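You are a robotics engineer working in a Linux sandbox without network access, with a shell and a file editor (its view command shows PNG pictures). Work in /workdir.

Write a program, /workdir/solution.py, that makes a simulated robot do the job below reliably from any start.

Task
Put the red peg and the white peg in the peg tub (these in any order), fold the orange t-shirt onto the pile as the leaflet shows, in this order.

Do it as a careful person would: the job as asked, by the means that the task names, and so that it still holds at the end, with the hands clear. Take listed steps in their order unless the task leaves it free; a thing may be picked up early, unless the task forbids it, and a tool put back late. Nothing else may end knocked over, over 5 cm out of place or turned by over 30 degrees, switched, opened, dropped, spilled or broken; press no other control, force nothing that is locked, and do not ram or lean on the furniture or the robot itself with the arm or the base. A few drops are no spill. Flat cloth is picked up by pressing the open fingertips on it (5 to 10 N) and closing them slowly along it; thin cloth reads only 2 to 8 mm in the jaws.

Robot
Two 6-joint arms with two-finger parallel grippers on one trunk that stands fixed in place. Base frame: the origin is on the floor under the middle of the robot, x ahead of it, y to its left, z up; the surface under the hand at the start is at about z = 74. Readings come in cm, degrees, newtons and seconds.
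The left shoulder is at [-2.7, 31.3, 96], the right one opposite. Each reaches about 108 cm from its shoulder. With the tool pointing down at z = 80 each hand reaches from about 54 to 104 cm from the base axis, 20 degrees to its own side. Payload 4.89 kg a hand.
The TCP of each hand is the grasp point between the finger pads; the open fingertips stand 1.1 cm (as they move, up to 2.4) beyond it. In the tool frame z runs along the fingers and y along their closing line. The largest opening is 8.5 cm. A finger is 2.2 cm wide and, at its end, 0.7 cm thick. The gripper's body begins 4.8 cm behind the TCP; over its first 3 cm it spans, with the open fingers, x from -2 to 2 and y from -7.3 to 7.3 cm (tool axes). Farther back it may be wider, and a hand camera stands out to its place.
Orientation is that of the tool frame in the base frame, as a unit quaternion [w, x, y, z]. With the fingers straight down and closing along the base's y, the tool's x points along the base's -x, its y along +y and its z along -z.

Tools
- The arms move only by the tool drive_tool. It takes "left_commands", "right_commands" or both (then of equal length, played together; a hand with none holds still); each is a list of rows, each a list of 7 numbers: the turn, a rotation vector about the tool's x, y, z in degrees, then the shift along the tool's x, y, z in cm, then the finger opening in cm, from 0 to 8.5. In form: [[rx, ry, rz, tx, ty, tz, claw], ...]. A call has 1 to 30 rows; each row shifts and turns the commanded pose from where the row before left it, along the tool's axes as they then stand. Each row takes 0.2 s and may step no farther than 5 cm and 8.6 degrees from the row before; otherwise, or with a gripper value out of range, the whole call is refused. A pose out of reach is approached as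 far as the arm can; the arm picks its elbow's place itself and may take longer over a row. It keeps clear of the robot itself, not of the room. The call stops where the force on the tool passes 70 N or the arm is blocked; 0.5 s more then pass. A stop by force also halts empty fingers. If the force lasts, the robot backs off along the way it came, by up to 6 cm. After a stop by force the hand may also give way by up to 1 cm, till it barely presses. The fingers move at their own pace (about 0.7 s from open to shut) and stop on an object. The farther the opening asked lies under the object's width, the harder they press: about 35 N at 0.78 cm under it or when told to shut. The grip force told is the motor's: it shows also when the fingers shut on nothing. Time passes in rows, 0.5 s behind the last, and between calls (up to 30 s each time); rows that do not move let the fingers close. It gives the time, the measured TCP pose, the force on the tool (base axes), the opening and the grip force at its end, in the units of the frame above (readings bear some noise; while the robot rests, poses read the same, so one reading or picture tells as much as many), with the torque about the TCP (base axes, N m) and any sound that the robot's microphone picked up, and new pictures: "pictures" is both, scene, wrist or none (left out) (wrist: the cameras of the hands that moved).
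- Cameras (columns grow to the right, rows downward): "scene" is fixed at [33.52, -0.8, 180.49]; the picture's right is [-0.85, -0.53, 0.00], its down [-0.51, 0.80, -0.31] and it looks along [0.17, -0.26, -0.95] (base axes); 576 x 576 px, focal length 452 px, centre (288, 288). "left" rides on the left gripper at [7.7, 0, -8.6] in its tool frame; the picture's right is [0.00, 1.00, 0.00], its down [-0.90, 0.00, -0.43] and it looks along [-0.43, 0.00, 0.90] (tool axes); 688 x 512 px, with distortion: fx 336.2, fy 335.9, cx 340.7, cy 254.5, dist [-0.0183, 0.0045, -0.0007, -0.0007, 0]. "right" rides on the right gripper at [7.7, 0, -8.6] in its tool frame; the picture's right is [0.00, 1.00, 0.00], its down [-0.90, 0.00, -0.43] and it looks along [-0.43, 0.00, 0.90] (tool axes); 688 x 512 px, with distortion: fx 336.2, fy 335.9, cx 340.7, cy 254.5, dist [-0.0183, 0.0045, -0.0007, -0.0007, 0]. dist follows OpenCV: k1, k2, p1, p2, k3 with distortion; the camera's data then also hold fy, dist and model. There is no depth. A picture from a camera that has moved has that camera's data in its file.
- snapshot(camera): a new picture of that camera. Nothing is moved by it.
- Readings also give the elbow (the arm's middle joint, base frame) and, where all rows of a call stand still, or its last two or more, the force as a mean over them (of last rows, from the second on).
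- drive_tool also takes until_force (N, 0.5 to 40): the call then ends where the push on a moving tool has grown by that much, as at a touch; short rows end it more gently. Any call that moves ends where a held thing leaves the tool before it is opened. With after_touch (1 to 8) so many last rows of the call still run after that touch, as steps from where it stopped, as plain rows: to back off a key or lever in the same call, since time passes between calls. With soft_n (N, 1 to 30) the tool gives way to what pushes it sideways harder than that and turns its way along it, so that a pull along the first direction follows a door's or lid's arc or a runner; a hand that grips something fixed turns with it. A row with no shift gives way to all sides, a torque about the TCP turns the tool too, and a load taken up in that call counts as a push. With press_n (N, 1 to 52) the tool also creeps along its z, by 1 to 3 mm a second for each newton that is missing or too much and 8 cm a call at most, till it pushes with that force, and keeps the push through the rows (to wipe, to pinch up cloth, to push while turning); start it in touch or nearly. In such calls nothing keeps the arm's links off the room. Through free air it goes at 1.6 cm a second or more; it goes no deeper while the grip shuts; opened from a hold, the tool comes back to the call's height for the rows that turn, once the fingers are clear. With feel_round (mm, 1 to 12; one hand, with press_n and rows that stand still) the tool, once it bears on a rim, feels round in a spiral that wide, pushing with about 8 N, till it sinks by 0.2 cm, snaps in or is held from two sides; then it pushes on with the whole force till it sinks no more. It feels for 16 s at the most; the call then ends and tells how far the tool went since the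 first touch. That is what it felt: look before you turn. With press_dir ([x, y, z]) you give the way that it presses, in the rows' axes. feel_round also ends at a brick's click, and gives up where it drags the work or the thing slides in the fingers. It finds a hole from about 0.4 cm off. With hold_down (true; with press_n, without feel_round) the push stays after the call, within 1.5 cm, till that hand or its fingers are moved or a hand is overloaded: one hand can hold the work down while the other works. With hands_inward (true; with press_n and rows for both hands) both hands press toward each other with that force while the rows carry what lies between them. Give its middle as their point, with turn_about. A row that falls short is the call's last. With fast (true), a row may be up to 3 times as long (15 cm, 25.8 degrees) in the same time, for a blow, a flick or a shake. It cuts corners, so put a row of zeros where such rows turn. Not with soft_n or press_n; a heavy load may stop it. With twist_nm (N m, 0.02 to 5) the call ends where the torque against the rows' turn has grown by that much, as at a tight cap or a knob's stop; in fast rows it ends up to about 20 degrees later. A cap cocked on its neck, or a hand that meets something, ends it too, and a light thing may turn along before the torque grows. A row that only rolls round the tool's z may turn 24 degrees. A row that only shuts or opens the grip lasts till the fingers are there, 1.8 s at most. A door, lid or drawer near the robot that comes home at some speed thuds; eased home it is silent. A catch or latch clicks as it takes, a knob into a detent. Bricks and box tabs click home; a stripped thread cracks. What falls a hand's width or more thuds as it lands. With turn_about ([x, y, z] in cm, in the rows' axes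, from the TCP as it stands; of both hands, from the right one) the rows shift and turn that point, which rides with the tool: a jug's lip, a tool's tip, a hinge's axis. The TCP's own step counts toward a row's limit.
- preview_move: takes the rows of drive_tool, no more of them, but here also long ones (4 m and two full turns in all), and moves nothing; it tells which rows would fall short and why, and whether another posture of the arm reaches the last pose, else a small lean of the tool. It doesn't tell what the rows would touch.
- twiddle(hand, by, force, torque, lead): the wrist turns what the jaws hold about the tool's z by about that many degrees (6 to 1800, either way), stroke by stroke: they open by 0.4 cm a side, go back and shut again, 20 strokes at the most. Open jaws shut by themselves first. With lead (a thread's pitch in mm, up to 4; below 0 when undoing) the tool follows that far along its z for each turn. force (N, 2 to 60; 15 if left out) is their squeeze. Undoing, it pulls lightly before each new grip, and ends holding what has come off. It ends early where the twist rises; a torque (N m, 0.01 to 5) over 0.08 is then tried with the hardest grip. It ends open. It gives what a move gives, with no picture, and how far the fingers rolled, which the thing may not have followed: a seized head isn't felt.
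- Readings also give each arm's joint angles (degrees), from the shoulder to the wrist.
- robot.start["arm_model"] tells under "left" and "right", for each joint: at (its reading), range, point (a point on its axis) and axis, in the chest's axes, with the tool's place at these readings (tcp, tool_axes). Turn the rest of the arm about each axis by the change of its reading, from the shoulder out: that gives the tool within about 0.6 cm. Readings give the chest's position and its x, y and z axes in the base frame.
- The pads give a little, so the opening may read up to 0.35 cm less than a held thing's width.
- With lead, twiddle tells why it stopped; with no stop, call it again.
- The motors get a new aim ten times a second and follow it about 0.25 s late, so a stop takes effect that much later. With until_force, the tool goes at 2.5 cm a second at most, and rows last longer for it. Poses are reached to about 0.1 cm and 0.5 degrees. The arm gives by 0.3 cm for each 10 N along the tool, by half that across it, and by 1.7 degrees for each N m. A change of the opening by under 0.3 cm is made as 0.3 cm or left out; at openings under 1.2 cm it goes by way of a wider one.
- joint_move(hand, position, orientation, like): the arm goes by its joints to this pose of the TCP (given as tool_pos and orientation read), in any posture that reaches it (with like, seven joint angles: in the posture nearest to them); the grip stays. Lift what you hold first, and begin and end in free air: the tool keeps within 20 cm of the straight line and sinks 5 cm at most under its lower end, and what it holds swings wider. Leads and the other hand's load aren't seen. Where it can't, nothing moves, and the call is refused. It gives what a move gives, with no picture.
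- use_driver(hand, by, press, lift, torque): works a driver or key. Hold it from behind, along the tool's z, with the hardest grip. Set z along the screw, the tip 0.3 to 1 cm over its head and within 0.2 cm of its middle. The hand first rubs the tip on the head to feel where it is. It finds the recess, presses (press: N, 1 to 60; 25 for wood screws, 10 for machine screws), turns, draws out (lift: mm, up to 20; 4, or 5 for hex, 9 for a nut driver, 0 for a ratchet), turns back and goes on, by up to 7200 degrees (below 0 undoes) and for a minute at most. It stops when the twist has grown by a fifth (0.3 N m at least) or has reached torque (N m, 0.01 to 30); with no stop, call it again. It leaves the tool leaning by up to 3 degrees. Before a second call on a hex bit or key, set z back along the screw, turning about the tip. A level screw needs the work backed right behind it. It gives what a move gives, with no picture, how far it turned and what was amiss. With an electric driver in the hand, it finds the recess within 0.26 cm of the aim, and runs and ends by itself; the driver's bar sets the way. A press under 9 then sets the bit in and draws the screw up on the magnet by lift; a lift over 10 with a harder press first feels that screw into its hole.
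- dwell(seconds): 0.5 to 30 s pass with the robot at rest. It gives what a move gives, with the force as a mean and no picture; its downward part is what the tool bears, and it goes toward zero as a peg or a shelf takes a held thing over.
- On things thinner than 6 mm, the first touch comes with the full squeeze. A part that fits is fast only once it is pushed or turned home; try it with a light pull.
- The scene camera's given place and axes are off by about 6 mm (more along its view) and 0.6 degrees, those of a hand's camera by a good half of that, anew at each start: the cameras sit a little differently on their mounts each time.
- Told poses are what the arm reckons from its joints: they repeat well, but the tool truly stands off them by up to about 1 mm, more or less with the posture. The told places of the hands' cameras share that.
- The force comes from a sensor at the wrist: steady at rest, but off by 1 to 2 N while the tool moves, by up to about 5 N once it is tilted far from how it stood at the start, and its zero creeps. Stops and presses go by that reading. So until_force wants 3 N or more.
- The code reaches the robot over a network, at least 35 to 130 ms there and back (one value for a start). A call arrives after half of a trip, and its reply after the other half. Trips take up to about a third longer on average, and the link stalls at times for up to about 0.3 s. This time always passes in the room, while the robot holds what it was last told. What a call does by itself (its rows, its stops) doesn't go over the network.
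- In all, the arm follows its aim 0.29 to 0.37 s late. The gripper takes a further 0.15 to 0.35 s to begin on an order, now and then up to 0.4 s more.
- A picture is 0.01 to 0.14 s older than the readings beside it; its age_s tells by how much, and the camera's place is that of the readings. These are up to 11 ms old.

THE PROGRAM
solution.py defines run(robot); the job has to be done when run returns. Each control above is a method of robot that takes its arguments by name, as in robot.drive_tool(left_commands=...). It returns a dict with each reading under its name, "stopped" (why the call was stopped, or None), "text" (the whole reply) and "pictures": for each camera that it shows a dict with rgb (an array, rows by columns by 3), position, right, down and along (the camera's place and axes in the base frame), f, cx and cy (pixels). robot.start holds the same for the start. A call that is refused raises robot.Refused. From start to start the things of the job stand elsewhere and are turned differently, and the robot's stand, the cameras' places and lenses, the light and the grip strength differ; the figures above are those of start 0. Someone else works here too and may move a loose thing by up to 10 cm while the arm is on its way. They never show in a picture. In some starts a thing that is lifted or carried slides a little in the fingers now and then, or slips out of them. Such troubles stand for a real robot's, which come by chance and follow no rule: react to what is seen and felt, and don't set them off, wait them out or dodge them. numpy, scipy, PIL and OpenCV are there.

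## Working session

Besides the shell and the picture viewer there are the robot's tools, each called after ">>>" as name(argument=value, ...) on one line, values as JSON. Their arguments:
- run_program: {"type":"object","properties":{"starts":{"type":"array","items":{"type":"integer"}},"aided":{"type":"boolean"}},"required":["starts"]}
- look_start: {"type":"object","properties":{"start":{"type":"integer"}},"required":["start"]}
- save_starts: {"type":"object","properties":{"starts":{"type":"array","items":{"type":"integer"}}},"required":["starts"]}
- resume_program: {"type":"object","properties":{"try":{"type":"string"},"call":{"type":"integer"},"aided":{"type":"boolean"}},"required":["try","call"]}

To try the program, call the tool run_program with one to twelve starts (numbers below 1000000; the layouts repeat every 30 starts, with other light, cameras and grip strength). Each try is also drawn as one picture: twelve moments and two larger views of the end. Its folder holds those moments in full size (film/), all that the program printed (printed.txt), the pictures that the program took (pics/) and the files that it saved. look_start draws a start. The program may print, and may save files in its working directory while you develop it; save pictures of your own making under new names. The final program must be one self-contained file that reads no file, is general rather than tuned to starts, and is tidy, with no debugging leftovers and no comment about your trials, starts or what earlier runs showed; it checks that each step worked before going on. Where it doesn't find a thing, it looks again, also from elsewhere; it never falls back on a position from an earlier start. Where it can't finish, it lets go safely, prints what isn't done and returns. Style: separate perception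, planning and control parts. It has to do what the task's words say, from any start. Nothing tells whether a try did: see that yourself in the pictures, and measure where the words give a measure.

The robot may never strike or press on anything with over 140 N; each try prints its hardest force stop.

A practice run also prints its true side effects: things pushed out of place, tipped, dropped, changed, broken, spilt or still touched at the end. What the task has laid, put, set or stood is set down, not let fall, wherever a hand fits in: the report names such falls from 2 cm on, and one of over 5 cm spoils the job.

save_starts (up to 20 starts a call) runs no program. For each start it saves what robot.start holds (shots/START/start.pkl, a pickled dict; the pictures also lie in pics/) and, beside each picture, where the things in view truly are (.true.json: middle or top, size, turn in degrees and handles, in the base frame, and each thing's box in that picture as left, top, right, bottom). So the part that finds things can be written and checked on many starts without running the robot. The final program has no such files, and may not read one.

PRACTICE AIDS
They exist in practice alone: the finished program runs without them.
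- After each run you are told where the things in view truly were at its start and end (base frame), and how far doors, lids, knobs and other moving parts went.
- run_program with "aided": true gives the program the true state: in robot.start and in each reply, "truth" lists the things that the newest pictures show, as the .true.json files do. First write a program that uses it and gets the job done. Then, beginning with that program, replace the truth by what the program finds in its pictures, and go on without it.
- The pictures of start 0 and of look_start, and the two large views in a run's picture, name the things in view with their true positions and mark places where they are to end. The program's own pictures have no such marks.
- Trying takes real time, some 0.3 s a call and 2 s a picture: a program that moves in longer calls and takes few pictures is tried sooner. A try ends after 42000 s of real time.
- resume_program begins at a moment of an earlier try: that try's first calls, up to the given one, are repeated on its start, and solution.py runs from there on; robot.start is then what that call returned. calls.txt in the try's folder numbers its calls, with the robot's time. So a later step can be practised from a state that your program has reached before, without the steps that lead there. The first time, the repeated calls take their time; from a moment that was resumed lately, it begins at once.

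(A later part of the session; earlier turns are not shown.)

```bash
cd /workdir; cat src/30_routes.py
```

```text
# ---------------------------------------------------------------- planning: routes for the arms

TRAVEL_HEIGHT = 20.0
PITCHES = np.arange(-52, 53, 4.0)
# Leans, outward from the shoulder and across: a moderate one any way, a strong one only outward.
LEANS = np.array([(i + j / 2, j * 0.866) for i, j in product(range(-7, 8), repeat=2)]) * 11.0
LEANS = LEANS[np.linalg.norm(LEANS, axis=1) < np.where(LEANS[:, 0] > 1.7 * np.abs(LEANS[:, 1]), 73, 51)]

Stage = namedtuple('Stage', 'spots cost centres radii steady')
Choice = namedtuple('Choice', 'cost yaw skew keys')
# Where a thing is to be looked for: a disc round a frame's origin, at some height.
Place = namedtuple('Place', 'frame radius height')


@dataclass
class Key:
    """A place that the fingertips pass, turned by so much since the hold; as the cloth is flipped over
    (from 0 to 1), so is the hold's skew. The planner picks the lean: any ('free'), one about the
    closing line ('level') or the wished one ('fixed'), and changes it the less the steadier the key is."""
    point: np.ndarray
    height: float
    turn: float = 0.0
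    flip: float = 0.0
    wish: np.ndarray = (0.0, 0.0)
    mode: str = 'free'
    steady: float = 1.0
    fast: bool = False


@dataclass
class Hold:
    """A place where a hand takes hold, the heading along which it closes, and by how much that may be skewed.
    With a tilt, the finger on the side of that heading stands lower than the other; with a scoop,
    that finger makes all the way as they close."""
    point: np.ndarray
    height: float
    closing: float
    opening: float
    slack: float = 45.0
    tilt: float = 0.0
    scoop: bool = False
    hover: float = 6.0

    def key(self, above, steady):
        return Key(self.point, self.height + above, wish=-self.tilt * towards(self.closing), mode='level', steady=steady)


@dataclass
class Move:
    """One way to do a step: a hold for each hand, the named legs that follow (name: hand: keys),
    where it leaves the thing, and how much less it is liked than the best way."""
    holds: dict
    legs: dict
    result: Place
    penalty: float = 0.0
    senses: tuple = (1, -1)


@dataclass
class Plan:
    """A move with the spots of each hand for each leg, beginning with 'travel' and 'down'."""
    move: Move
    legs: dict
    cost: float


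class Router:
    """Finds yaws and leans that keep both arms in reach, a gap apart and clear of the boxes.
    A hand with nothing to do rests so far outward."""

    def __init__(self, arms, boxes, gap, outward):
        self.arms, self.boxes, self.gap, self.outward = arms, boxes, gap, outward

    def options(self, hand, key, yaw):
        """The spots that serve a key, with their costs and spheres."""
        arm, wish, across = self.arms[hand], np.asarray(key.wish, float), towards(yaw + 90)
        leans = {'fixed': wish[None], 'level': PITCHES[:, None] * towards(yaw) + wish @ across * across,
                 'free': LEANS @ Frame(0, arm.bearing(key.point)).axes}[key.mode]
        spots = np.column_stack([np.tile([*key.point, key.height, yaw], (len(leans), 1)), leans])
        cost, centres, radii = arm.posture(spots, FAST_SPAN if key.fast else EASY_SPAN)
        cost += (np.linalg.norm(leans - wish, axis=1) / 30) ** 2
        bulk, reach = centres[:, :-FINGER_SPHERES], radii[:-FINGER_SPHERES]
        hits = bulk[:, :, 2] < reach + 1.0
        for box in self.boxes:
            hits |= np.hypot(box.distance(bulk[:, :, :2]), np.maximum(0, bulk[:, :, 2] - box.height)) < reach + 0.7
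        fine = np.isfinite(cost) & ~hits.any(1)
        return Stage(spots[fine], cost[fine], centres[fine], radii, key.steady)

    @staticmethod
    def change(before, after):
        leans = (Frame(0, stage.spots[0, 3]).local(stage.spots[:, 4:]) for stage in (before, after))
        return after.steady * (cdist(*leans) / 20) ** 2

    def alone(self, stages):
        """The least cost of one arm's way if the other arm weren't there."""
        if any(len(stage.spots) == 0 for stage in stages):
            return np.inf
        cost = stages[0].cost
        for before, after in zip(stages, stages[1:]):
            cost = (cost[:, None] + self.change(before, after)).min(0) + after.cost
        return cost.min()

    def crowding(self, left, right):
        count = len(left.radii)
        gap = cdist(left.centres.reshape(-1, 3), right.centres.reshape(-1, 3)).reshape(len(left.spots), count, -1, count)
        gap = ((gap - left.radii).min(3) - left.radii[:, None]).min(1)
        return np.where(gap < self.gap, np.inf, (np.maximum(0, self.gap + 3 - gap) / 2) ** 2)

    def together(self, left, right):
        """The cheapest ways of both arms through their stages: the cost and each arm's spots."""
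        cost, trail = np.zeros((1, 1)), []
        for k in range(1, len(left)):
            by_left = cost[:, None, :] + self.change(left[k - 1], left[k])[:, :, None]
            by_right = by_left.min(0)[:, :, None] + self.change(right[k - 1], right[k])[None]
            trail.append((by_left.argmin(0), by_right.argmin(1)))
            cost = by_right.min(1) + left[k].cost[:, None] + right[k].cost + self.crowding(left[k], right[k])
            if not np.isfinite(cost).any():
                return np.inf, None
        i, j = np.unravel_index(cost.argmin(), cost.shape)
        spots = []
        for k in range(len(left) - 1, 0, -1):
            spots.append((left[k].spots[i], right[k].spots[j]))
            from_left, from_right = trail[k - 1]
            j = from_right[i, j]
            i = from_left[i, j]
        return cost.min(), dict(zip(HANDS, np.array(spots[::-1]).transpose(1, 0, 2)))

    def untwist(self, tips, sense):
        """Places that take two hands round each other, from tips till each is on its own side."""
        line = tips[0, :2] - tips[1, :2]
        twist = wrap(heading(line) - self.arms['left'].ahead - 90)
        if abs(twist) > 150 and twist * sense < 0:
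            twist += 360 * sense
        count = int(max(0, abs(twist) - 45) / 18 + 0.99)
        middle, height = tips[:, :2].mean(0), np.maximum(tips[:, 2], TRAVEL_HEIGHT)
        places = [np.column_stack([tips[:, :2], height])] if count or (tips[:, 2] < 13).any() else []
        for k in range(1, count + 1):
            half = towards(heading(line) - np.sign(twist) * 18 * k) * max(np.linalg.norm(line) / 2, min(13, 7 + 1.5 * k))
            places.append(np.column_stack([[middle + half, middle - half], height]))
        return places

    def way(self, start, goal, sense):
        """Places of both hands' fingertips between start and goal."""
        first, last = self.untwist(start, sense), self.untwist(goal, sense)[::-1]
        p, q = ([start] + first)[-1], (last + [goal])[0]
        count = max(2, int(np.linalg.norm(q - p, axis=1).max() / 14) + 1)
        between = [p + (q - p) * k / count for k in range(1, count)]
        for place in between:
            place[:, 2] = np.maximum(place[:, 2], TRAVEL_HEIGHT)
        return np.array(first + between + last)

    def ranked(self, hand, start, way, choices):
        """The five best of one arm's choices, each with its least cost, its own cost and its stages."""
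        first = choices[0].keys[0]
        gone = np.cumsum(np.linalg.norm(np.diff([start[:3], *way, [*first.point, first.height]], axis=0), axis=1) + 3)
        found = []
        for cost, yaw, skew, keys in choices:
            work = [self.options(hand, key, yaw + key.turn - 2 * skew * key.flip) for key in keys]
            if np.isfinite(self.alone(work)):
                yaws = start[3] + (yaw - start[3]) * gone / gone[-1]
                stages = [Stage(start[None], np.zeros(1), None, None, 1.0)]
                stages += [self.options(hand, Key(tip[:2], tip[2], steady=0.5), y) for tip, y in zip(way, yaws)]
                found.append((cost + self.alone(stages + work), cost, stages + work))
        return sorted((entry for entry in found if np.isfinite(entry[0])), key=lambda entry: entry[0])[:5]

    def solve(self, start, choices, names, senses):
        """The cost and the spots for each leg; names tells to which leg each of the choices' keys belongs."""
        best = (np.inf, None)
        here = np.array([start[hand][:3] for hand in HANDS])
        goal = np.array([[*choices[hand][0].keys[0].point, choices[hand][0].keys[0].height] for hand in HANDS])
        for way in {way.tobytes(): way for way in (self.way(here, goal, sense) for sense in senses)}.values():
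            ranked = [self.ranked(hand, start[hand], way[:, k], choices[hand]) for k, hand in enumerate(HANDS)]
            for left, right in sorted(product(*ranked), key=lambda pair: pair[0][0] + pair[1][0])[:10]:
                if left[0] + right[0] > best[0] - 1:
                    break
                cost, spots = self.together(left[2], right[2])
                if cost + left[1] + right[1] < best[0]:
                    labels = np.array(['travel'] * len(way) + names)
                    best = (cost + left[1] + right[1],
                            {name: {hand: spots[hand][labels == name] for hand in HANDS} for name in dict.fromkeys(labels)})
        return best

    @staticmethod
    def staying(spot, count=1):
        return [Choice(0.0, spot[3], 0.0, [Key(spot[:2], spot[2], wish=spot[4:], mode='fixed', steady=0.5)] * count)]

    def travel(self, start, goals):
        """The legs that take the empty hands to goals, and a hand without one to rest; None if there are none."""
        choices = {hand: self.staying(goals.get(hand, self.arms[hand].rest(self.outward))) for hand in HANDS}
        return self.solve(start, choices, ['travel'], (1, -1))[1]

    @staticmethod
    def refined(move):
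        """The legs with keys put into their long stretches, but for those that go at a set pace."""
        last = {hand: hold.key(0, 1) for hand, hold in move.holds.items()}
        legs = {}
        for name, leg in move.legs.items():
            legs[name] = {hand: [] for hand in leg}
            for keys in zip(*leg.values()):
                length = max(np.hypot(np.linalg.norm(key.point - last[hand].point), key.height - last[hand].height)
                             + abs(key.turn - last[hand].turn) / 8 for hand, key in zip(leg, keys))
                count = 1 if keys[0].fast or keys[0].steady >= 30 else int(length / 12) + 1
                for hand, key in zip(leg, keys):
                    lines = {field: np.linspace(getattr(last[hand], field), getattr(key, field), count + 1)
                             for field in ('point', 'height', 'turn', 'flip', 'wish')}
                    legs[name][hand] += [replace(key, **{field: line[k] for field, line in lines.items()})
                                         for k in range(1, count + 1)]
                    last[hand] = key
        return legs

    def plan(self, start, move):
        """A plan for the move, or None."""
        legs = self.refined(move)
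        names = ['travel', 'down'] + [name for name, leg in legs.items() for _ in next(iter(leg.values()))]
        choices = {hand: self.staying(arm.rest(self.outward), len(names)) for hand, arm in self.arms.items()}
        for hand, hold in move.holds.items():
            keys = [hold.key(hold.hover, 0.5), hold.key(0, 30)] + [key for leg in legs.values() for key in leg[hand]]
            bearing, choices[hand] = self.arms[hand].bearing(hold.point), []
            for skew, quarter in product(np.unique(np.linspace(-hold.slack, hold.slack, 7)), (90, -90)):
                roll = wrap(hold.closing + quarter + skew - bearing)
                cost = (5 * skew / max(hold.slack, 30)) ** 2 + (roll / 130) ** 2
                choices[hand].append(Choice(cost, bearing + roll, skew, keys))
        cost, spots = self.solve(start, choices, names, move.senses)
        if spots is None:
            return None
        for name in spots.keys() - {'travel'}:
            spots[name] = {hand: spots[name][hand] for hand in move.holds}
        return Plan(move, spots, cost + move.penalty)

    def best_plan(self, start, moves):
        """The best plan for any of the moves, or None. A move is skipped once an easy plan for a better one is found."""
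        best = None
        for move in sorted(moves, key=lambda move: move.penalty):
            if best is None or best.cost > move.penalty + 8:
                plan = self.plan(start, move)
                if plan and (best is None or plan.cost < best.cost):
                    best = plan
        return best

    def viewpoints(self, hands, centre, radius, height):
        """Hands and spots from which the hand's camera sees a disc over its fingers, the steepest first."""
        for lean, hand in product((-10, 0, 8, 16, 24, 32, 40), hands):
            yaw = self.arms[hand].bearing(centre)
            spot = np.array([0, 0, 0, yaw, *(lean * towards(yaw))])
            tcp, turn = tool_poses(spot)
            slant = np.radians(lean + 10.5)
            away = max(24, radius * (2.5 * np.cos(slant) + np.sin(slant)))
            camera = np.append(centre - away * np.sin(slant) * towards(yaw), height + away * np.cos(slant))
            spot[:3] = camera - turn[0] @ HAND_CAMERA - tcp[0]
            spot[2] = max(spot[2], 14)
            if self.arms[hand].posture(spot)[0][0] < 1:
                yield hand, spot
```

```bash
cd /workdir; cat src/35_moves.py
```

```text
# ---------------------------------------------------------------- planning: the moves of the job
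# Each function yields the ways to do one step. A hold on cloth leaves the point under its inner finger
# between the fingertips, so that is the point which a fold takes to its mirror image.

PEG_OPENING, PEG_CARRY = 4.2, 7.5
SLEEVE_SPAN, HEM_SPAN = 41.0, 28.0
# The hands' way in a swing, from their farthest place, with heights: a plain one, and one with a backswing.
PLAIN_SWING = [(-28, 44), (-14, 44), (0, 44), (0, 44), (0, 33), (0, 19), (-3, 9)]
JERK_SWING = [(-26, 46), (-13, 41), (0, 37), (0, 47), (0, 36), (0, 22), (-3, 10)]
LONG_SWING = [(0, 44), (-12, 41), (-24, 41), (-24, 48), (-12, 41), (0, 36), (0, 45), (0, 33), (0, 19), (-3, 9)]
LEAST_FLAP = 2.5


def peg_moves(peg, floor, tub, slot):
    """Takes a peg to one side of the tub (slot: 1 or -1) and lowers it."""
    hold = Hold(peg.origin, floor + 0.25, peg.angle + 90, PEG_OPENING, slack=0, hover=7)
    place = tub.frame.outer([0, 1.5 * slot])
    for hand, skew, tilt in product(HANDS, (0, 25, -25), (0, 14)):
        turn = wrap(tub.frame.angle + skew - peg.angle, 180)
        keys = [Key(point, height, by, wish=(tilt, 0), mode='level', steady=steady) for point, height, by, steady in
                ((peg.origin, PEG_CARRY, 0, 25), (place, PEG_CARRY, turn, 25), (place, 1.2, turn, 30))]
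        yield Move({hand: hold}, {'carry': {hand: keys[:2]}, 'lower': {hand: keys[2:]}},
                   Place(Frame(place, 0), 5, TUB_FLOOR), (abs(skew) + tilt) / 4)


def abreast(line, span, path, turn, **how):
    """Keys for both hands, a span apart across a frame's first axis; path: places along it, with heights."""
    return {hand: [Key(line.outer([along, SIDE[hand] * span / 2]), height, turn, **how) for along, height in path]
            for hand in HANDS}


def inner_point(hold):
    return hold.point - hold.opening / 2 * towards(hold.closing)


def sleeve_holds(points):
    ends = sleeve_ends(points)
    across = heading(ends[0] - ends[1])
    grips = [end + 2.7 * unit(points[np.linalg.norm(points - end, axis=1) < 4].mean(0) - end) for end in ends]
    return {hand: Hold(grip, 1.0, across + 90, 4.0, slack=90, hover=13) for hand, grip in zip(HANDS, grips)}, across


def sleeve_moves(points, middle):
    """Lifts the heap by the sleeves that stick out of it, spreads them and lays it with the hem nearest."""
    holds, across = sleeve_holds(points)
    turn = wrap(90 - across)
    for end, aside in ((24, 0), (20, 0), (20, 2), (17, 2)):
        line = Frame(np.array([0, middle - aside]), 0)
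        lift = abreast(line, 34, [(end - 14, 38)], turn)
        for hand, hold in holds.items():
            lift[hand].insert(0, Key(hold.point + 2 * SIDE[hand] * towards(across), 14))
        lay = abreast(line, SLEEVE_SPAN, [(4, 36), (5.5, 29), (0.75 * end + 1.5, 14.5)], turn)
        for hand, keys in abreast(line, SLEEVE_SPAN - 2 * aside, [(end, 1.5)], turn).items():
            lay[hand] += keys
        spread = abreast(line, SLEEVE_SPAN + 4, [(end - 14, 38)], turn, steady=30)
        yield Move(holds, {'lift': lift, 'spread': spread, 'lay': lay}, Place(line.moved([end - 6, 0]), 26, 0.8),
                   24 - end + 2 * aside)


def fetch_moves(points, middle):
    """Drags the heap by one sleeve to where both hands reach it well."""
    holds, _ = sleeve_holds(points)
    goal = np.array([13, middle - 3])
    for hand in HANDS:
        hold = holds['right']
        keys = [Key(hold.point, 5), Key(hold.point + goal - points.mean(0), 5),
                Key(hold.point + goal - points.mean(0), 1.5)]
        yield Move({hand: hold}, {'lay': {hand: keys}}, Place(Frame(goal, 0), 20, 0.8))


def hem_moves(points, middle, hem):
    """Lifts the shirt by the corners of its hem, swings it out and draws it back flat, with the hem at a = hem."""
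    corners = [extreme(points, (-1, 0.7 * SIDE[hand])) for hand in HANDS]
    edge = Frame(0, heading(corners[0] - corners[1]) - 90)
    holds = {hand: Hold(np.maximum(corner + edge.outer([0.9, -1.4 * SIDE[hand]]), [1.8, -np.inf]), 0.7,
                        edge.angle + 180, 2.2) for hand, corner in zip(HANDS, corners)}
    line, turn = Frame(np.array([0, middle]), 0), -wrap(edge.angle)
    plain = JERK_SWING if V.get('jerk') else PLAIN_SWING
    for far, path, penalty in ((28, plain, 0), (25, plain, 10), (24, LONG_SWING, 14), (21, LONG_SWING, 24),
                               (18, LONG_SWING, 45), (15, LONG_SWING, 80)):
        if far > V.get('far', 99):
            continue
        ahead = line.moved([far, 0])
        lift = abreast(line, HEM_SPAN, [(12, 44)], turn)
        for hand, hold in holds.items():
            lift[hand].insert(0, Key(hold.point + edge.outer([5, 0]), 14))
        legs = {'lift': lift, 'back': abreast(ahead, HEM_SPAN, path[:1], turn),
                'swing': abreast(ahead, HEM_SPAN, path[1:], turn, steady=100, fast=True),
                'lay': abreast(line, HEM_SPAN, [((far - 3 + hem) / 2, 5), (hem + 1, 1.2)], turn)}
        yield Move(holds, legs, Place(line.moved([hem + 20, 0]), 28, 0.4), penalty)


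def flap_keys(hold, crease, high, end, loss, pull=0.0):
    """Keys that take a hold over a crease, given as a frame on it that heads the way of the fold.
    With a pull, the cloth is first dragged so far the other way, and the crease with it."""
    start = crease.local(inner_point(hold)) - [pull, 0]
    goal = np.array([-start[0] - 2 * pull - loss, start[1]])
    lean = -25 * towards(crease.angle)
    keys = []
    if pull:
        lifted = 1.25 * high
        slack = 0.55 * lifted - 1
        keys += [Key(crease.outer(start + [pull + 1.5, 0]), 5, wish=-lean / 3, steady=2),
                 Key(crease.outer(start + [slack, 0]), lifted, steady=2)]
    for angle in np.radians([50, 90, 130, 180][bool(pull):]):
        part = (1 - np.cos(angle)) / 2
        keys.append(Key(crease.outer(start + part * (goal - start)), 0.8 + part * (end - 0.8) + high * np.sin(angle),
                        0, part, -lean * np.cos(angle), steady=2))
    return keys


def wiped(keys, way):
    """The key at which the opened fingers have stroked the end of the cloth flat."""
    return [replace(keys[-1], point=keys[-1].point + way, steady=30)]


def overhangs(shirt, side, half_width):
    """Lists of places on the shirt's edge from which its flap can be folded: at the hem and at the sleeve.
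    In each, the best place is first."""
    points = shirt.points
    tip = extreme(points[points[:, 0] > 12], (0, side))
    stations = np.array([2.2, tip[0] - 3, tip[0] - 6])
    hem, *lower = np.column_stack([stations, extents(points, 0, stations)[int(side > 0)]])
    places = [[place for place in group if side * place[1] > half_width + LEAST_FLAP] for group in ([hem], [tip, *lower])]
    return [group for group in places if group]


def side_moves(shirt, side, half_width, pulls):
    """Folds one side and its sleeve in, with both hands or else with one."""
    groups = overhangs(shirt, side, half_width)
    crease = Frame(shirt.frame.outer([0, side * half_width]), shirt.frame.angle - 90 * side)
    choices = [(places, 0) for places in product(*map(enumerate, groups))]
    if len(groups) > 1 and not any(pulls):
        choices += [(((0, groups[0][0]),), 40)]
    for (places, penalty), pull, order in product(choices, pulls, (HANDS, HANDS[::-1])):
        holds, keys = {}, {}
        for hand, (_, place) in zip(order, places):
            holds[hand] = Hold(shirt.frame.outer(place - [0, 0.8 * side]), 0.7, crease.angle + 180, 3.4, tilt=5)
            high = max(2.5 + 3.5 * (pull > 0), 0.62 * (abs(place[1]) - 2.5 - half_width))
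            keys[hand] = flap_keys(holds[hand], crease, high, 1.6 + 0.4 * (place[0] > 12), 0.4, pull)
        legs = {'lay': keys}
        if V.get('sidewipe'):
            legs['wipe'] = {hand: wiped(keys[hand], 3 * towards(crease.angle)) for hand in keys}
        yield Move(holds, legs, Place(shirt.middle.moved(-pull * towards(crease.angle)), 27, 0.5),
                   penalty + pull + 12 * sum(rank for rank, _ in places))


def corner_hold(shirt, side, kind, height, opening, scoop):
    deep = V.get('deep', 2.5)
    inset, closing = {'d': ((0.45 * opening - 0.2,) * 2, 180 - 45 * side), 'a': ((deep - opening / 2, 2.0), 180)}[kind]
    return Hold(shirt.frame.outer(shirt.corner(side) + np.multiply(inset, [1, -side])), height,
                shirt.frame.angle + closing, opening, slack=30, tilt=5, scoop=scoop)


def hem_up_moves(shirt, length, goal):
    """Folds the hem up to the collar, so that the packet is so long, and draws its fold to a = goal."""
    holds = {hand: corner_hold(shirt, SIDE[hand], V.get('up', 'a'), 1.0, 3.4, V.get('upscoop', 1)) for hand in HANDS}
    crease = Frame(shirt.frame.outer([shirt.length - length, 0]), shirt.frame.angle)
    wanted, way = max(0.0, crease.origin[0] - goal), towards(crease.angle)
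    for share in V.get('shares', (1, 0.7, 0)):
        pull = share * wanted
        keys = {hand: flap_keys(hold, crease, 9 + 0.35 * pull, 2.6, V.get('loss', 0.5), pull) for hand, hold in holds.items()}
        yield Move(holds, {'lay': keys, 'wipe': {hand: wiped(keys[hand], 3.5 * way) for hand in HANDS}},
                   Place(crease.moved((length / 2 - pull) * way), 18, 1.2), 2 * (wanted - pull))


def stack_moves(packet, pile):
    """Turns the packet over like a page, by its left edge, and draws it onto the pile."""
    goal = Frame(pile.frame.outer([-packet.length / 2, 0]), pile.frame.angle)
    turn = wrap(goal.angle - packet.frame.angle)
    inset, tilt, apex, opening = V.get('inset', 3.2), V.get('tilt', 14), V.get('apex', 15), V.get('open', 4.6)
    left = towards(goal.angle + 90)
    choices = [({hand: V.get('at', 0.52) * packet.length}, 150 * V.get('two', 0)) for hand in HANDS]
    if V.get('two'):
        choices += [(dict(zip(order, (3, packet.length - 6))), 0) for order in (HANDS, HANDS[::-1])]
    for stations, penalty in choices:
        holds, keys = {}, {}
        for hand, along in stations.items():
            right_edge, left_edge = extents(packet.points, 0, [along])[:, 0]
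            grip = left_edge - inset
            holds[hand] = Hold(packet.frame.outer([along, grip + opening / 2 * np.cos(np.radians(tilt))]),
                               0.6 + (opening / 2 + 0.7) * np.sin(np.radians(tilt)), packet.frame.angle + 90, opening,
                               slack=10, tilt=tilt, scoop=V.get('scoop', 1))
            radius = grip - right_edge
            hinge = goal.local(packet.frame.outer([packet.length / 2, right_edge]))[1]
            if V.get('carry'):
                hinge, apex = min(hinge, pile.half[1] + 3), radius + 4
            path = [(packet.frame.outer([along, right_edge + radius * np.cos(angle)]), 1 + min(apex - 1, radius) * np.sin(angle), 0, flip)
                    for angle, flip in zip(np.radians([35, 65]), (0.2, 0.35))]
            path += [(packet.frame.outer([along, right_edge]), apex, 0, 0.5), (goal.outer([along, hinge]), apex, turn, 0.5),
                     (goal.outer([along, hinge - 0.42 * radius]), min(apex - 1, 0.9 * radius), turn, 0.65),
                     (goal.outer([along, 4.5 - grip]), pile.height + 6.5, turn, 0.9),
                     (goal.outer([along, -grip]), pile.height + 1.9, turn, 1)]
            keys[hand] = [Key(point, height, by, flip, (flip * (tilt + V.get('out', 28)) - tilt) * left, 'level', 25)
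                          for point, height, by, flip in path]
        yield Move(holds, {'lay': keys, 'wipe': {hand: wiped(keys[hand], -4 * left) for hand in keys}},
                   Place(pile.frame, 18, pile.height + 1.3), penalty)
```

```bash
cd /workdir; cat src/40_control.py; cat src/50_job.py
```

```text
# ---------------------------------------------------------------- control: the hands

# The rows of a pinch: the share of the tool's way that each makes, and the part of the opening that it leaves.
PINCH = [(0, 1.0)] * 3 + [(0.07, 0.75), (0.22, 0.5), (0.25, 0.25), (0.25, 0.0), (0.21, 0.0), (0, 0.0)]


class Hands:
    """Drives the arms through spots and takes pictures, in the work frame."""

    def __init__(self, robot):
        self.robot = robot
        self.reading = robot.start
        self.frame = Frame(np.zeros(2), 0.0)
        self.yaw = dict.fromkeys(HANDS, 0.0)
        self.opening = {hand: min(8.5, robot.start[hand + '_width']) for hand in HANDS}

    def set_frame(self, frame):
        self.yaw = {hand: yaw + self.frame.angle - frame.angle for hand, yaw in self.yaw.items()}
        self.frame = frame

    def pose(self, hand):
        w, x, y, z = self.reading[hand + '_orientation']
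        turn = Rotation.from_euler('z', -self.frame.angle, degrees=True) * Rotation.from_quat([x, y, z, w])
        return self.frame.place(self.reading[hand + '_tool_pos']), turn.as_matrix()

    def spots(self, hands=HANDS):
        return {hand: spot_of(*self.pose(hand), self.yaw[hand]) for hand in hands}

    def width(self, hand):
        return self.reading[hand + '_width']

    def steps(self, tracks, step, turn):
        """The tracks cut into steps that fit a row, the same number for each hand."""
        last, cut = self.spots(tracks), {hand: [] for hand in tracks}
        for goals in zip(*tracks.values()):
            for count in range(1, 200):
                lines = [np.linspace(last[hand], goal, count + 1) for hand, goal in zip(tracks, goals)]
                if all(np.linalg.norm(np.diff(p, axis=0), axis=1).max() <= step
                       and Rotation.from_matrix(t[:-1].transpose(0, 2, 1) @ t[1:]).magnitude().max() <= np.radians(turn)
                       for p, t in map(tool_poses, lines)):
                    break
            for hand, line in zip(tracks, lines):
                cut[hand] += list(line[1:])
                last[hand] = line[-1]
        return cut

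    def rows(self, hand, spots, opening):
        position, turn = self.pose(hand)
        rows = []
        for p, t in zip(*tool_poses(np.array(spots))):
            spin = Rotation.from_matrix(turn.T @ t).as_rotvec(degrees=True)
            rows.append([*map(float, spin), *map(float, turn.T @ (p - position)), float(opening)])
            position, turn = p, t
        return rows

    def can_follow(self, legs):
        """Whether the robot's own preview finds the legs in reach."""
        tracks = {hand: [spot] for hand, spot in self.spots().items()}
        for leg in legs.values():
            count = len(next(iter(leg.values())))
            for hand, track in tracks.items():
                track += list(leg[hand]) if hand in leg else track[-1:] * count
        chosen = np.unique(np.linspace(len(tracks['left']) - 1, 1, 30).round().astype(int))
        rows = {hand + '_commands': self.rows(hand, np.array(track)[chosen], self.opening[hand])
                for hand, track in tracks.items()}
        try:
            text = self.robot.preview_move(**rows)['text']
        except self.robot.Refused:
            return True
        shortfalls = re.findall(r'short by ([\d.]+) cm and ([\d.]+) degrees', text)
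        return all(float(cm) < 0.8 and float(degrees) < 4 for cm, degrees in shortfalls)

    def drive(self, rows, **how):
        try:
            self.reading = self.robot.drive_tool(**{hand + '_commands': rows[hand] for hand in rows}, **how)
        except self.robot.Refused as refusal:
            raise Trouble(f'a move was refused: {refusal}') from None
        for hand in rows:
            self.opening[hand] = rows[hand][-1][6]
        return self.reading['stopped']

    def follow(self, tracks, opening=None, step=4.9, rest=0, **how):
        """Goes through the spots. Tells whether it ended on a touch that was asked for."""
        cut = self.steps(tracks, *((14.9, 25.5) if how.get('fast') else (step, 8.5)))
        rows = {}
        for hand, spots in cut.items():
            spots += spots[-1:] * rest
            rows[hand] = self.rows(hand, spots, (opening or {}).get(hand, self.opening[hand]))
        count = len(next(iter(rows.values())))
        for first in range(0, count, 30):
            stopped = self.drive({hand: rows[hand][first:first + 30] for hand in rows}, **how)
            for hand, spots in cut.items():
                near = spots[(first + min(count, first + 30)) // 2 if stopped else min(count, first + 30) - 1]
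                self.yaw[hand] = spot_of(*self.pose(hand), near[3])[3]
            if stopped and 'until_force' in how and 'as much as was asked' in stopped:
                return True
            if stopped:
                raise Trouble(f'a move was stopped: {stopped}')
        for hand, spot in self.spots(cut).items():
            if np.linalg.norm((spot - cut[hand][-1])[:3]) > 2.0:
                raise Trouble(f'the {hand} hand fell short')
        return False

    def grip(self, openings):
        """Rows that only move the fingers; openings: hand: one opening for each row."""
        if self.drive({hand: [[0.0] * 6 + [float(w)] for w in openings[hand]] for hand in openings}):
            raise Trouble(f'the grip was stopped: {self.reading["stopped"]}')

    def pinch(self, holds):
        """Presses the open fingertips on the cloth and closes them along it. Tells whether each hand has some."""
        rows = {}
        for hand, hold in holds.items():
            slope = np.sin(np.radians(hold.tilt)) * UP
            way = -self.pose(hand)[1].T @ (np.append(hold.scoop * towards(hold.closing), 0) + slope) * hold.opening / 2
            rows[hand] = [[0.0] * 3 + list(map(float, way * share)) + [hold.opening * left] for share, left in PINCH]
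        if self.drive(rows, press_n=7):
            raise Trouble(f'the pinch was stopped: {self.reading["stopped"]}')
        return all(self.width(hand) > 0.08 for hand in holds)

    def let_go(self, hands, opening, rise):
        self.grip({hand: [opening] * 2 for hand in hands})
        self.follow({hand: [spot + [0, 0, rise, 0, 0, 0]] for hand, spot in self.spots(hands).items()})

    def retrace(self, legs):
        """Goes back to where the legs begin, from the spot of theirs that is nearest."""
        tracks = {hand: np.concatenate([leg[hand] for leg in legs]) for hand in legs[0]}
        off = sum(np.linalg.norm(tracks[hand][:, :3] - spot[:3], axis=1) for hand, spot in self.spots(tracks).items())
        self.follow({hand: track[max(0, off.argmin() - 1)::-1] for hand, track in tracks.items()}, step=3.5)

    def picture(self, camera):
        """A new picture, with its camera's place and axes in the work frame."""
        picture = dict(self.robot.snapshot(camera=camera)['pictures'][camera])
        picture.update({axis: self.frame.direction(picture[axis]) for axis in ('right', 'down', 'along')},
                       position=self.frame.place(picture['position']), on_hand=camera in HANDS)
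        return picture


# ---------------------------------------------------------------- control: the job

# The gap between the arms and how far outward an idle one rests, tried in this order.
CAUTION = ((2.5, 40), (4.0, 15), (5.5, 65))
LEAFLET = Box(Frame(np.array([70., 25.]), 0), np.array([15., 32.]), 27)
PACE = {'lift': {}, 'back': {'step': 3, 'rest': 4}, 'swing': {'fast': True}, 'lay': {'step': 3.5},
        'wipe': {'step': 1.5}}


class Job:
    def __init__(self, robot):
        self.hands = Hands(robot)
        self.arms = {hand: Arm(hand, self.hands.frame) for hand in HANDS}
        self.boxes = {}
        self.pile_place = self.place = self.middle = None

    # ---- moving and looking

    def checked(self, search, legs_of):
        """What search finds with the least caution that the robot's preview accepts, else the first it finds."""
        first = None
        for gap, outward in CAUTION:
            found = search(Router(self.arms, list(self.boxes.values()), gap, outward), self.hands.spots())
            if found and self.hands.can_follow(legs_of(found)):
                return found
            first = first or found
            if not first and outward == CAUTION[1][1]:
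                break
        return first

    def go(self, goals):
        """Takes the empty hands to goals, or to rest. Tells whether there was a way."""
        legs = self.checked(lambda router, start: router.travel(start, goals), lambda legs: legs)
        if legs:
            self.hands.follow(legs['travel'], opening=dict.fromkeys(goals, 8.5))
        return bool(legs)

    def approach(self, moves):
        """Plans the best of the moves and takes the hands over its holds."""
        moves = list(moves)
        plan = self.checked(lambda router, start: router.best_plan(start, moves), lambda plan: plan.legs)
        if plan is None:
            raise Trouble('it is out of reach')
        self.hands.follow(plan.legs['travel'], opening={hand: hold.opening for hand, hold in plan.move.holds.items()})
        return plan

    def view(self, centre, radius, height, hands=HANDS):
        """A picture of a disc by a hand's camera, or None."""
        hands = sorted(hands, key=lambda hand: self.arms[hand].distance(centre))
        for hand, spot in Router(self.arms, [], *CAUTION[0]).viewpoints(hands, np.asarray(centre), radius, height):
            if self.go({hand: spot}):
                return self.hands.picture(hand)
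        return None

    def look(self, name, find, centre, radius, height=0.0, hands=HANDS):
        """What find makes of a picture of a disc; failing that, of pictures from farther off and from either side."""
        for wider, eyes in ((0, hands), (6, hands[:1]), (6, hands[-1:]), (14, hands)):
            picture = self.view(centre, radius + wider, height, eyes)
            found = None if picture is None else find(picture)
            if found is not None:
                return found
        raise Trouble(f'the {name} was not found')

    @staticmethod
    def until(name, look, done, act, tries):
        """Looks and acts in turn till the step is seen to be done; gives what was seen last."""
        TAG[0] = name
        seen = look()
        for _ in range(tries):
            if done(seen):
                break
            try:
                act(seen)
            except Trouble as trouble:
                print(f'{name}: {trouble}')
            seen = look()
        if not done(seen):
            if V.get('go_on', 1) and name[:4] in ('fold', 'stac'):
                print('TROUBLE going on after', name)
                return seen
            raise Trouble(f'{name} did not work')
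        return seen

    # ---- the table

    def set_frame(self, inner):
        """Works from now on in a frame that is given in the present one."""
        frame = Frame(self.hands.frame.outer(inner.origin), self.hands.frame.angle + inner.angle)
        self.pile_place = inner.local(self.pile_place)
        self.place = self.place._replace(frame=Frame(inner.local(self.place.frame.origin), 0))
        self.hands.set_frame(frame)
        self.arms = {hand: Arm(hand, frame) for hand in HANDS}

    def survey(self):
        for outward in (40, 65, 15):
            self.go({hand: arm.rest(outward) for hand, arm in self.arms.items()})
            layout = find_layout(self.hands.picture('scene'))
            if layout:
                break
        else:
            raise Trouble('the pile and the shirt were not found')
        self.pile_place, heap, frame = layout
        self.place = Place(Frame(heap, 0), 20, 0.8)
        self.set_frame(frame)
        self.boxes = {'leaflet': LEAFLET, 'heap': Box(self.place.frame, np.array([3.5, 3.5]), 10)}
        self.set_frame(self.look('edge of the table', lambda picture: table_frame(picture, self.pile_place, 0, 4),
                                 (8, 5), 26))
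        self.see_pile()

    def see_pile(self):
        pile = self.look('pile', lambda picture: find_pile(picture, self.pile_place), self.pile_place, 16, PILE_HEIGHT)
        self.boxes['pile'], self.pile_place = pile, pile.frame.origin
        return pile

    def see_tub(self):
        """The tub, and the colours of the pegs that are in it."""
        def find(picture):
            tub = find_tub(picture, near)
            return tub and (tub, [colour for colour in PEGS if peg_in_tub(picture, colour, tub)])

        if 'tub' in self.boxes:
            near = self.boxes['tub'].frame.origin
        else:
            near = self.pile_place + [22, 0]
            near = self.look('tub', find, near, 22, TUB_HEIGHT)[0].frame.origin
        self.boxes['tub'], pegs = self.look('tub', find, near, 11, TUB_HEIGHT)
        return self.boxes['tub'], pegs

    # ---- the pegs

    def see_peg(self, colour):
        """A peg's frame and the height of what it lies on: the pile or, if it has left that, the table."""
        pile, tub = self.boxes['pile'], self.boxes['tub']
        round_pile = [pile.frame.outer(place) for place in ((16, 0), (0, 14), (0, -14), (16, 16), (16, -16))]
        for centre, radius in [(pile.frame.origin, 13), *((place, 15) for place in round_pile), (pile.frame.origin, 18)]:
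            picture = self.view(centre, radius, PILE_HEIGHT)
            for floor in (PILE_HEIGHT, 0.0) if picture else ():
                peg = find_peg(picture, colour, centre, radius, floor)
                if peg and (pile.distance(peg.origin) == 0) == (floor > 0) and tub.distance(peg.origin) > 0:
                    return peg, floor
        raise Trouble(f'the {colour} peg was not found')

    def move_peg(self, colour, tub):
        peg, floor = self.see_peg(colour)
        plan = self.approach(peg_moves(peg, floor, tub, PEGS[colour]))
        (hand,), legs = plan.move.holds, plan.legs
        opening = PEG_OPENING
        try:
            self.hands.follow(legs['down'], until_force=5)
            there = find_peg(self.hands.picture(hand), colour, peg.origin, 1.5, floor, peg.angle + np.array([-8, 0, 8]))
            if there is None or self.hands.spots()[hand][2] > floor + 1.0:
                raise Trouble('the peg is not between the fingers')
            self.hands.grip({hand: [0.8] * 3})
            if not 1.1 < self.hands.width(hand) < 2.3:
                raise Trouble('the fingers did not get the peg')
            self.carry_peg(hand, legs, tub)
            opening = self.hands.width(hand) + 0.9
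        finally:
            self.hands.let_go([hand], opening, 9)

    def carry_peg(self, hand, legs, tub):
        """Lowers the peg into the tub; if the tub isn't there any more, back to where it was taken."""
        self.hands.follow(legs['carry'])
        shift = tub_shift(self.hands.picture(hand), tub)
        if shift is None or np.linalg.norm(shift) < 2:
            self.hands.follow(legs['lower'], until_force=5)
            if self.hands.spots()[hand][2] < 2.8:
                return
        self.hands.follow({hand: legs['carry'][hand][::-1]})
        self.hands.follow(legs['down'], until_force=5)
        raise Trouble('the way into the tub is not free')

    def stow_pegs(self):
        def move_next(seen):
            tub, stowed = seen
            self.move_peg(next(colour for colour in PEGS if colour not in stowed), tub)

        self.until('stowing the pegs', self.see_tub, lambda seen: len(seen[1]) == len(PEGS), move_next, 9)

    # ---- the shirt

    def see_shirt(self, hands=HANDS):
        """The points that the shirt covers."""
        frame, radius, height = self.place
        return self.look('shirt', lambda picture: find_shirt(picture, frame.origin, height), frame.origin, radius,
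                         height, hands)

    def measure(self, straight, guide=None):
        return Outline(self.see_shirt(), self.place.frame.angle, straight, guide)

    def handle(self, moves):
        """Pinches the cloth, does the best of the moves and lets go; after trouble, where it took hold."""
        plan = self.approach(moves)
        holds, legs = plan.move.holds, {name: leg for name, leg in plan.legs.items() if name != 'travel'}
        self.hands.follow(legs['down'], step=3.1)
        try:
            if not self.hands.pinch(holds):
                raise Trouble('the fingers did not get the cloth')
            for name in plan.move.legs:
                if name == 'spread':
                    self.spread(legs)
                else:
                    if name == 'wipe':
                        self.hands.grip({hand: [2.5] * 2 for hand in holds})
                    self.hands.follow(legs[name], **PACE[name])
            self.place = plan.move.result
        except Trouble:
            self.hands.retrace(list(legs.values()))
            raise
        finally:
            self.hands.let_go(holds, 3.6, 7)

    def spread(self, legs):
        """Parts the hands till the cloth is taut, and makes them keep a little less than that span."""
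        self.hands.follow(legs['spread'], until_force=3.5)
        spots = self.hands.spots()
        more = min(2.0, spots['left'][1] - spots['right'][1] - 1 - SLEEVE_SPAN)
        legs['lay'] = {hand: legs['lay'][hand] + [0, SIDE[hand] * more / 2, 0, 0, 0, 0] for hand in HANDS}

    def open_heap(self):
        def see():
            if 'heap' not in self.boxes:
                return self.see_shirt()
            return common(*(self.see_shirt((hand,)) for hand in HANDS))

        def lift(points):
            self.boxes['heap'] = replace(self.boxes.get('heap', heap), frame=Frame(points.mean(0), 0))
            self.handle([*sleeve_moves(points, self.middle),
                         *(replace(move, penalty=60) for move in fetch_moves(points, self.middle))])
            del self.boxes['heap']

        heap = self.boxes['heap']
        self.until('spreading the sleeves', see, lambda points: np.ptp(points[:, 1]) > 35, lift, 4)
        self.boxes.pop('heap', None)

    def lay_flat(self):
        def is_flat(points):
            try:
                return Outline(points, 0, 22.5).lies_open()
            except Trouble:
                return False

        reach = min(arm.distance((36, self.middle + 10)) for arm in self.arms.values())
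        hem = 2.3 if reach < 100 else 0.8
        points = self.until('laying the shirt flat', self.see_shirt, is_flat,
                            lambda points: self.handle(hem_moves(points, self.middle, hem)), 3)
        return Outline(points, 0, 22.5)

    def fold_side(self, shirt, side, guide):
        """Folds one side in, going by the other side, which lies so far to the left of the middle line."""
        half_width = self.boxes['pile'].half[1] - 0.15

        def fold(shirt):
            self.handle(side_moves(shirt, side, half_width, self.pulls(shirt, half_width) if side < 0 else (0,)))

        return self.until('folding a side in', lambda: self.measure(22.5, guide),
                          lambda shirt: not overhangs(shirt, side, half_width), fold, 3)

    def pulls(self, shirt, half_width):
        """By how much the shirt may be drawn to the right as that side is folded, so that the left one is in reach."""
        room = shirt.frame.origin[1] - half_width - self.left_of_things() - 2.5
        sleeve = shirt.frame.outer(extreme(shirt.points, (0, 1)))
        pulls = [pull for pull in (0, room / 2, room) if (pull == 0 or pull > 3)
                 and min(arm.distance(sleeve - [0, pull]) for arm in self.arms.values()) < 102]
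        return pulls or [room if room > 3 else 0]

    def left_of_things(self):
        return max(self.boxes['pile'].corners[:, 1].max(), self.boxes['tub'].corners[:, 1].max() - 1.8)

    def fold_hem(self):
        pile = self.boxes['pile']
        length, goal = 2 * pile.half[0] - V.get('short', 1.0), pile.frame.origin[0] - pile.half[0] + 1
        return self.until('folding the hem up', lambda: self.measure(35),
                          lambda shirt: shirt.length < length + 5,
                          lambda shirt: self.handle(hem_up_moves(shirt, length, goal)), 2)

    def stack(self):
        pile = self.see_pile()
        self.until('stacking the shirt', lambda: self.measure(20), lambda shirt: pile.distance(shirt.middle.origin) == 0,
                   lambda shirt: self.handle(stack_moves(shirt, pile)), 2)

    def fold_shirt(self):
        self.see_pile()
        self.middle = self.left_of_things() + 24.8
        self.open_heap()
        shirt = self.lay_flat()
        shirt = self.fold_side(shirt, -1, shirt.width / 2)
        folded = np.nanmedian(extents(shirt.points, 0, np.arange(3, 22.5))[0])
        self.fold_side(shirt, 1, folded)
        self.fold_hem()
        self.stack()


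PEGS = {'white': -1, 'red': 1}


def run(robot):
    job = Job(robot)
    to_do = {'put the pegs in the tub': job.stow_pegs, 'fold the shirt onto the pile': job.fold_shirt}
    try:
        job.survey()
        for name, step in list(to_do.items()):
            step()
            del to_do[name]
    except Trouble as trouble:
        print(f'Not done: {"; ".join(to_do)} ({trouble}).')
    try:
        job.go({})
    except Trouble as trouble:
        print(f'The hands could not be drawn back ({trouble}).')
```

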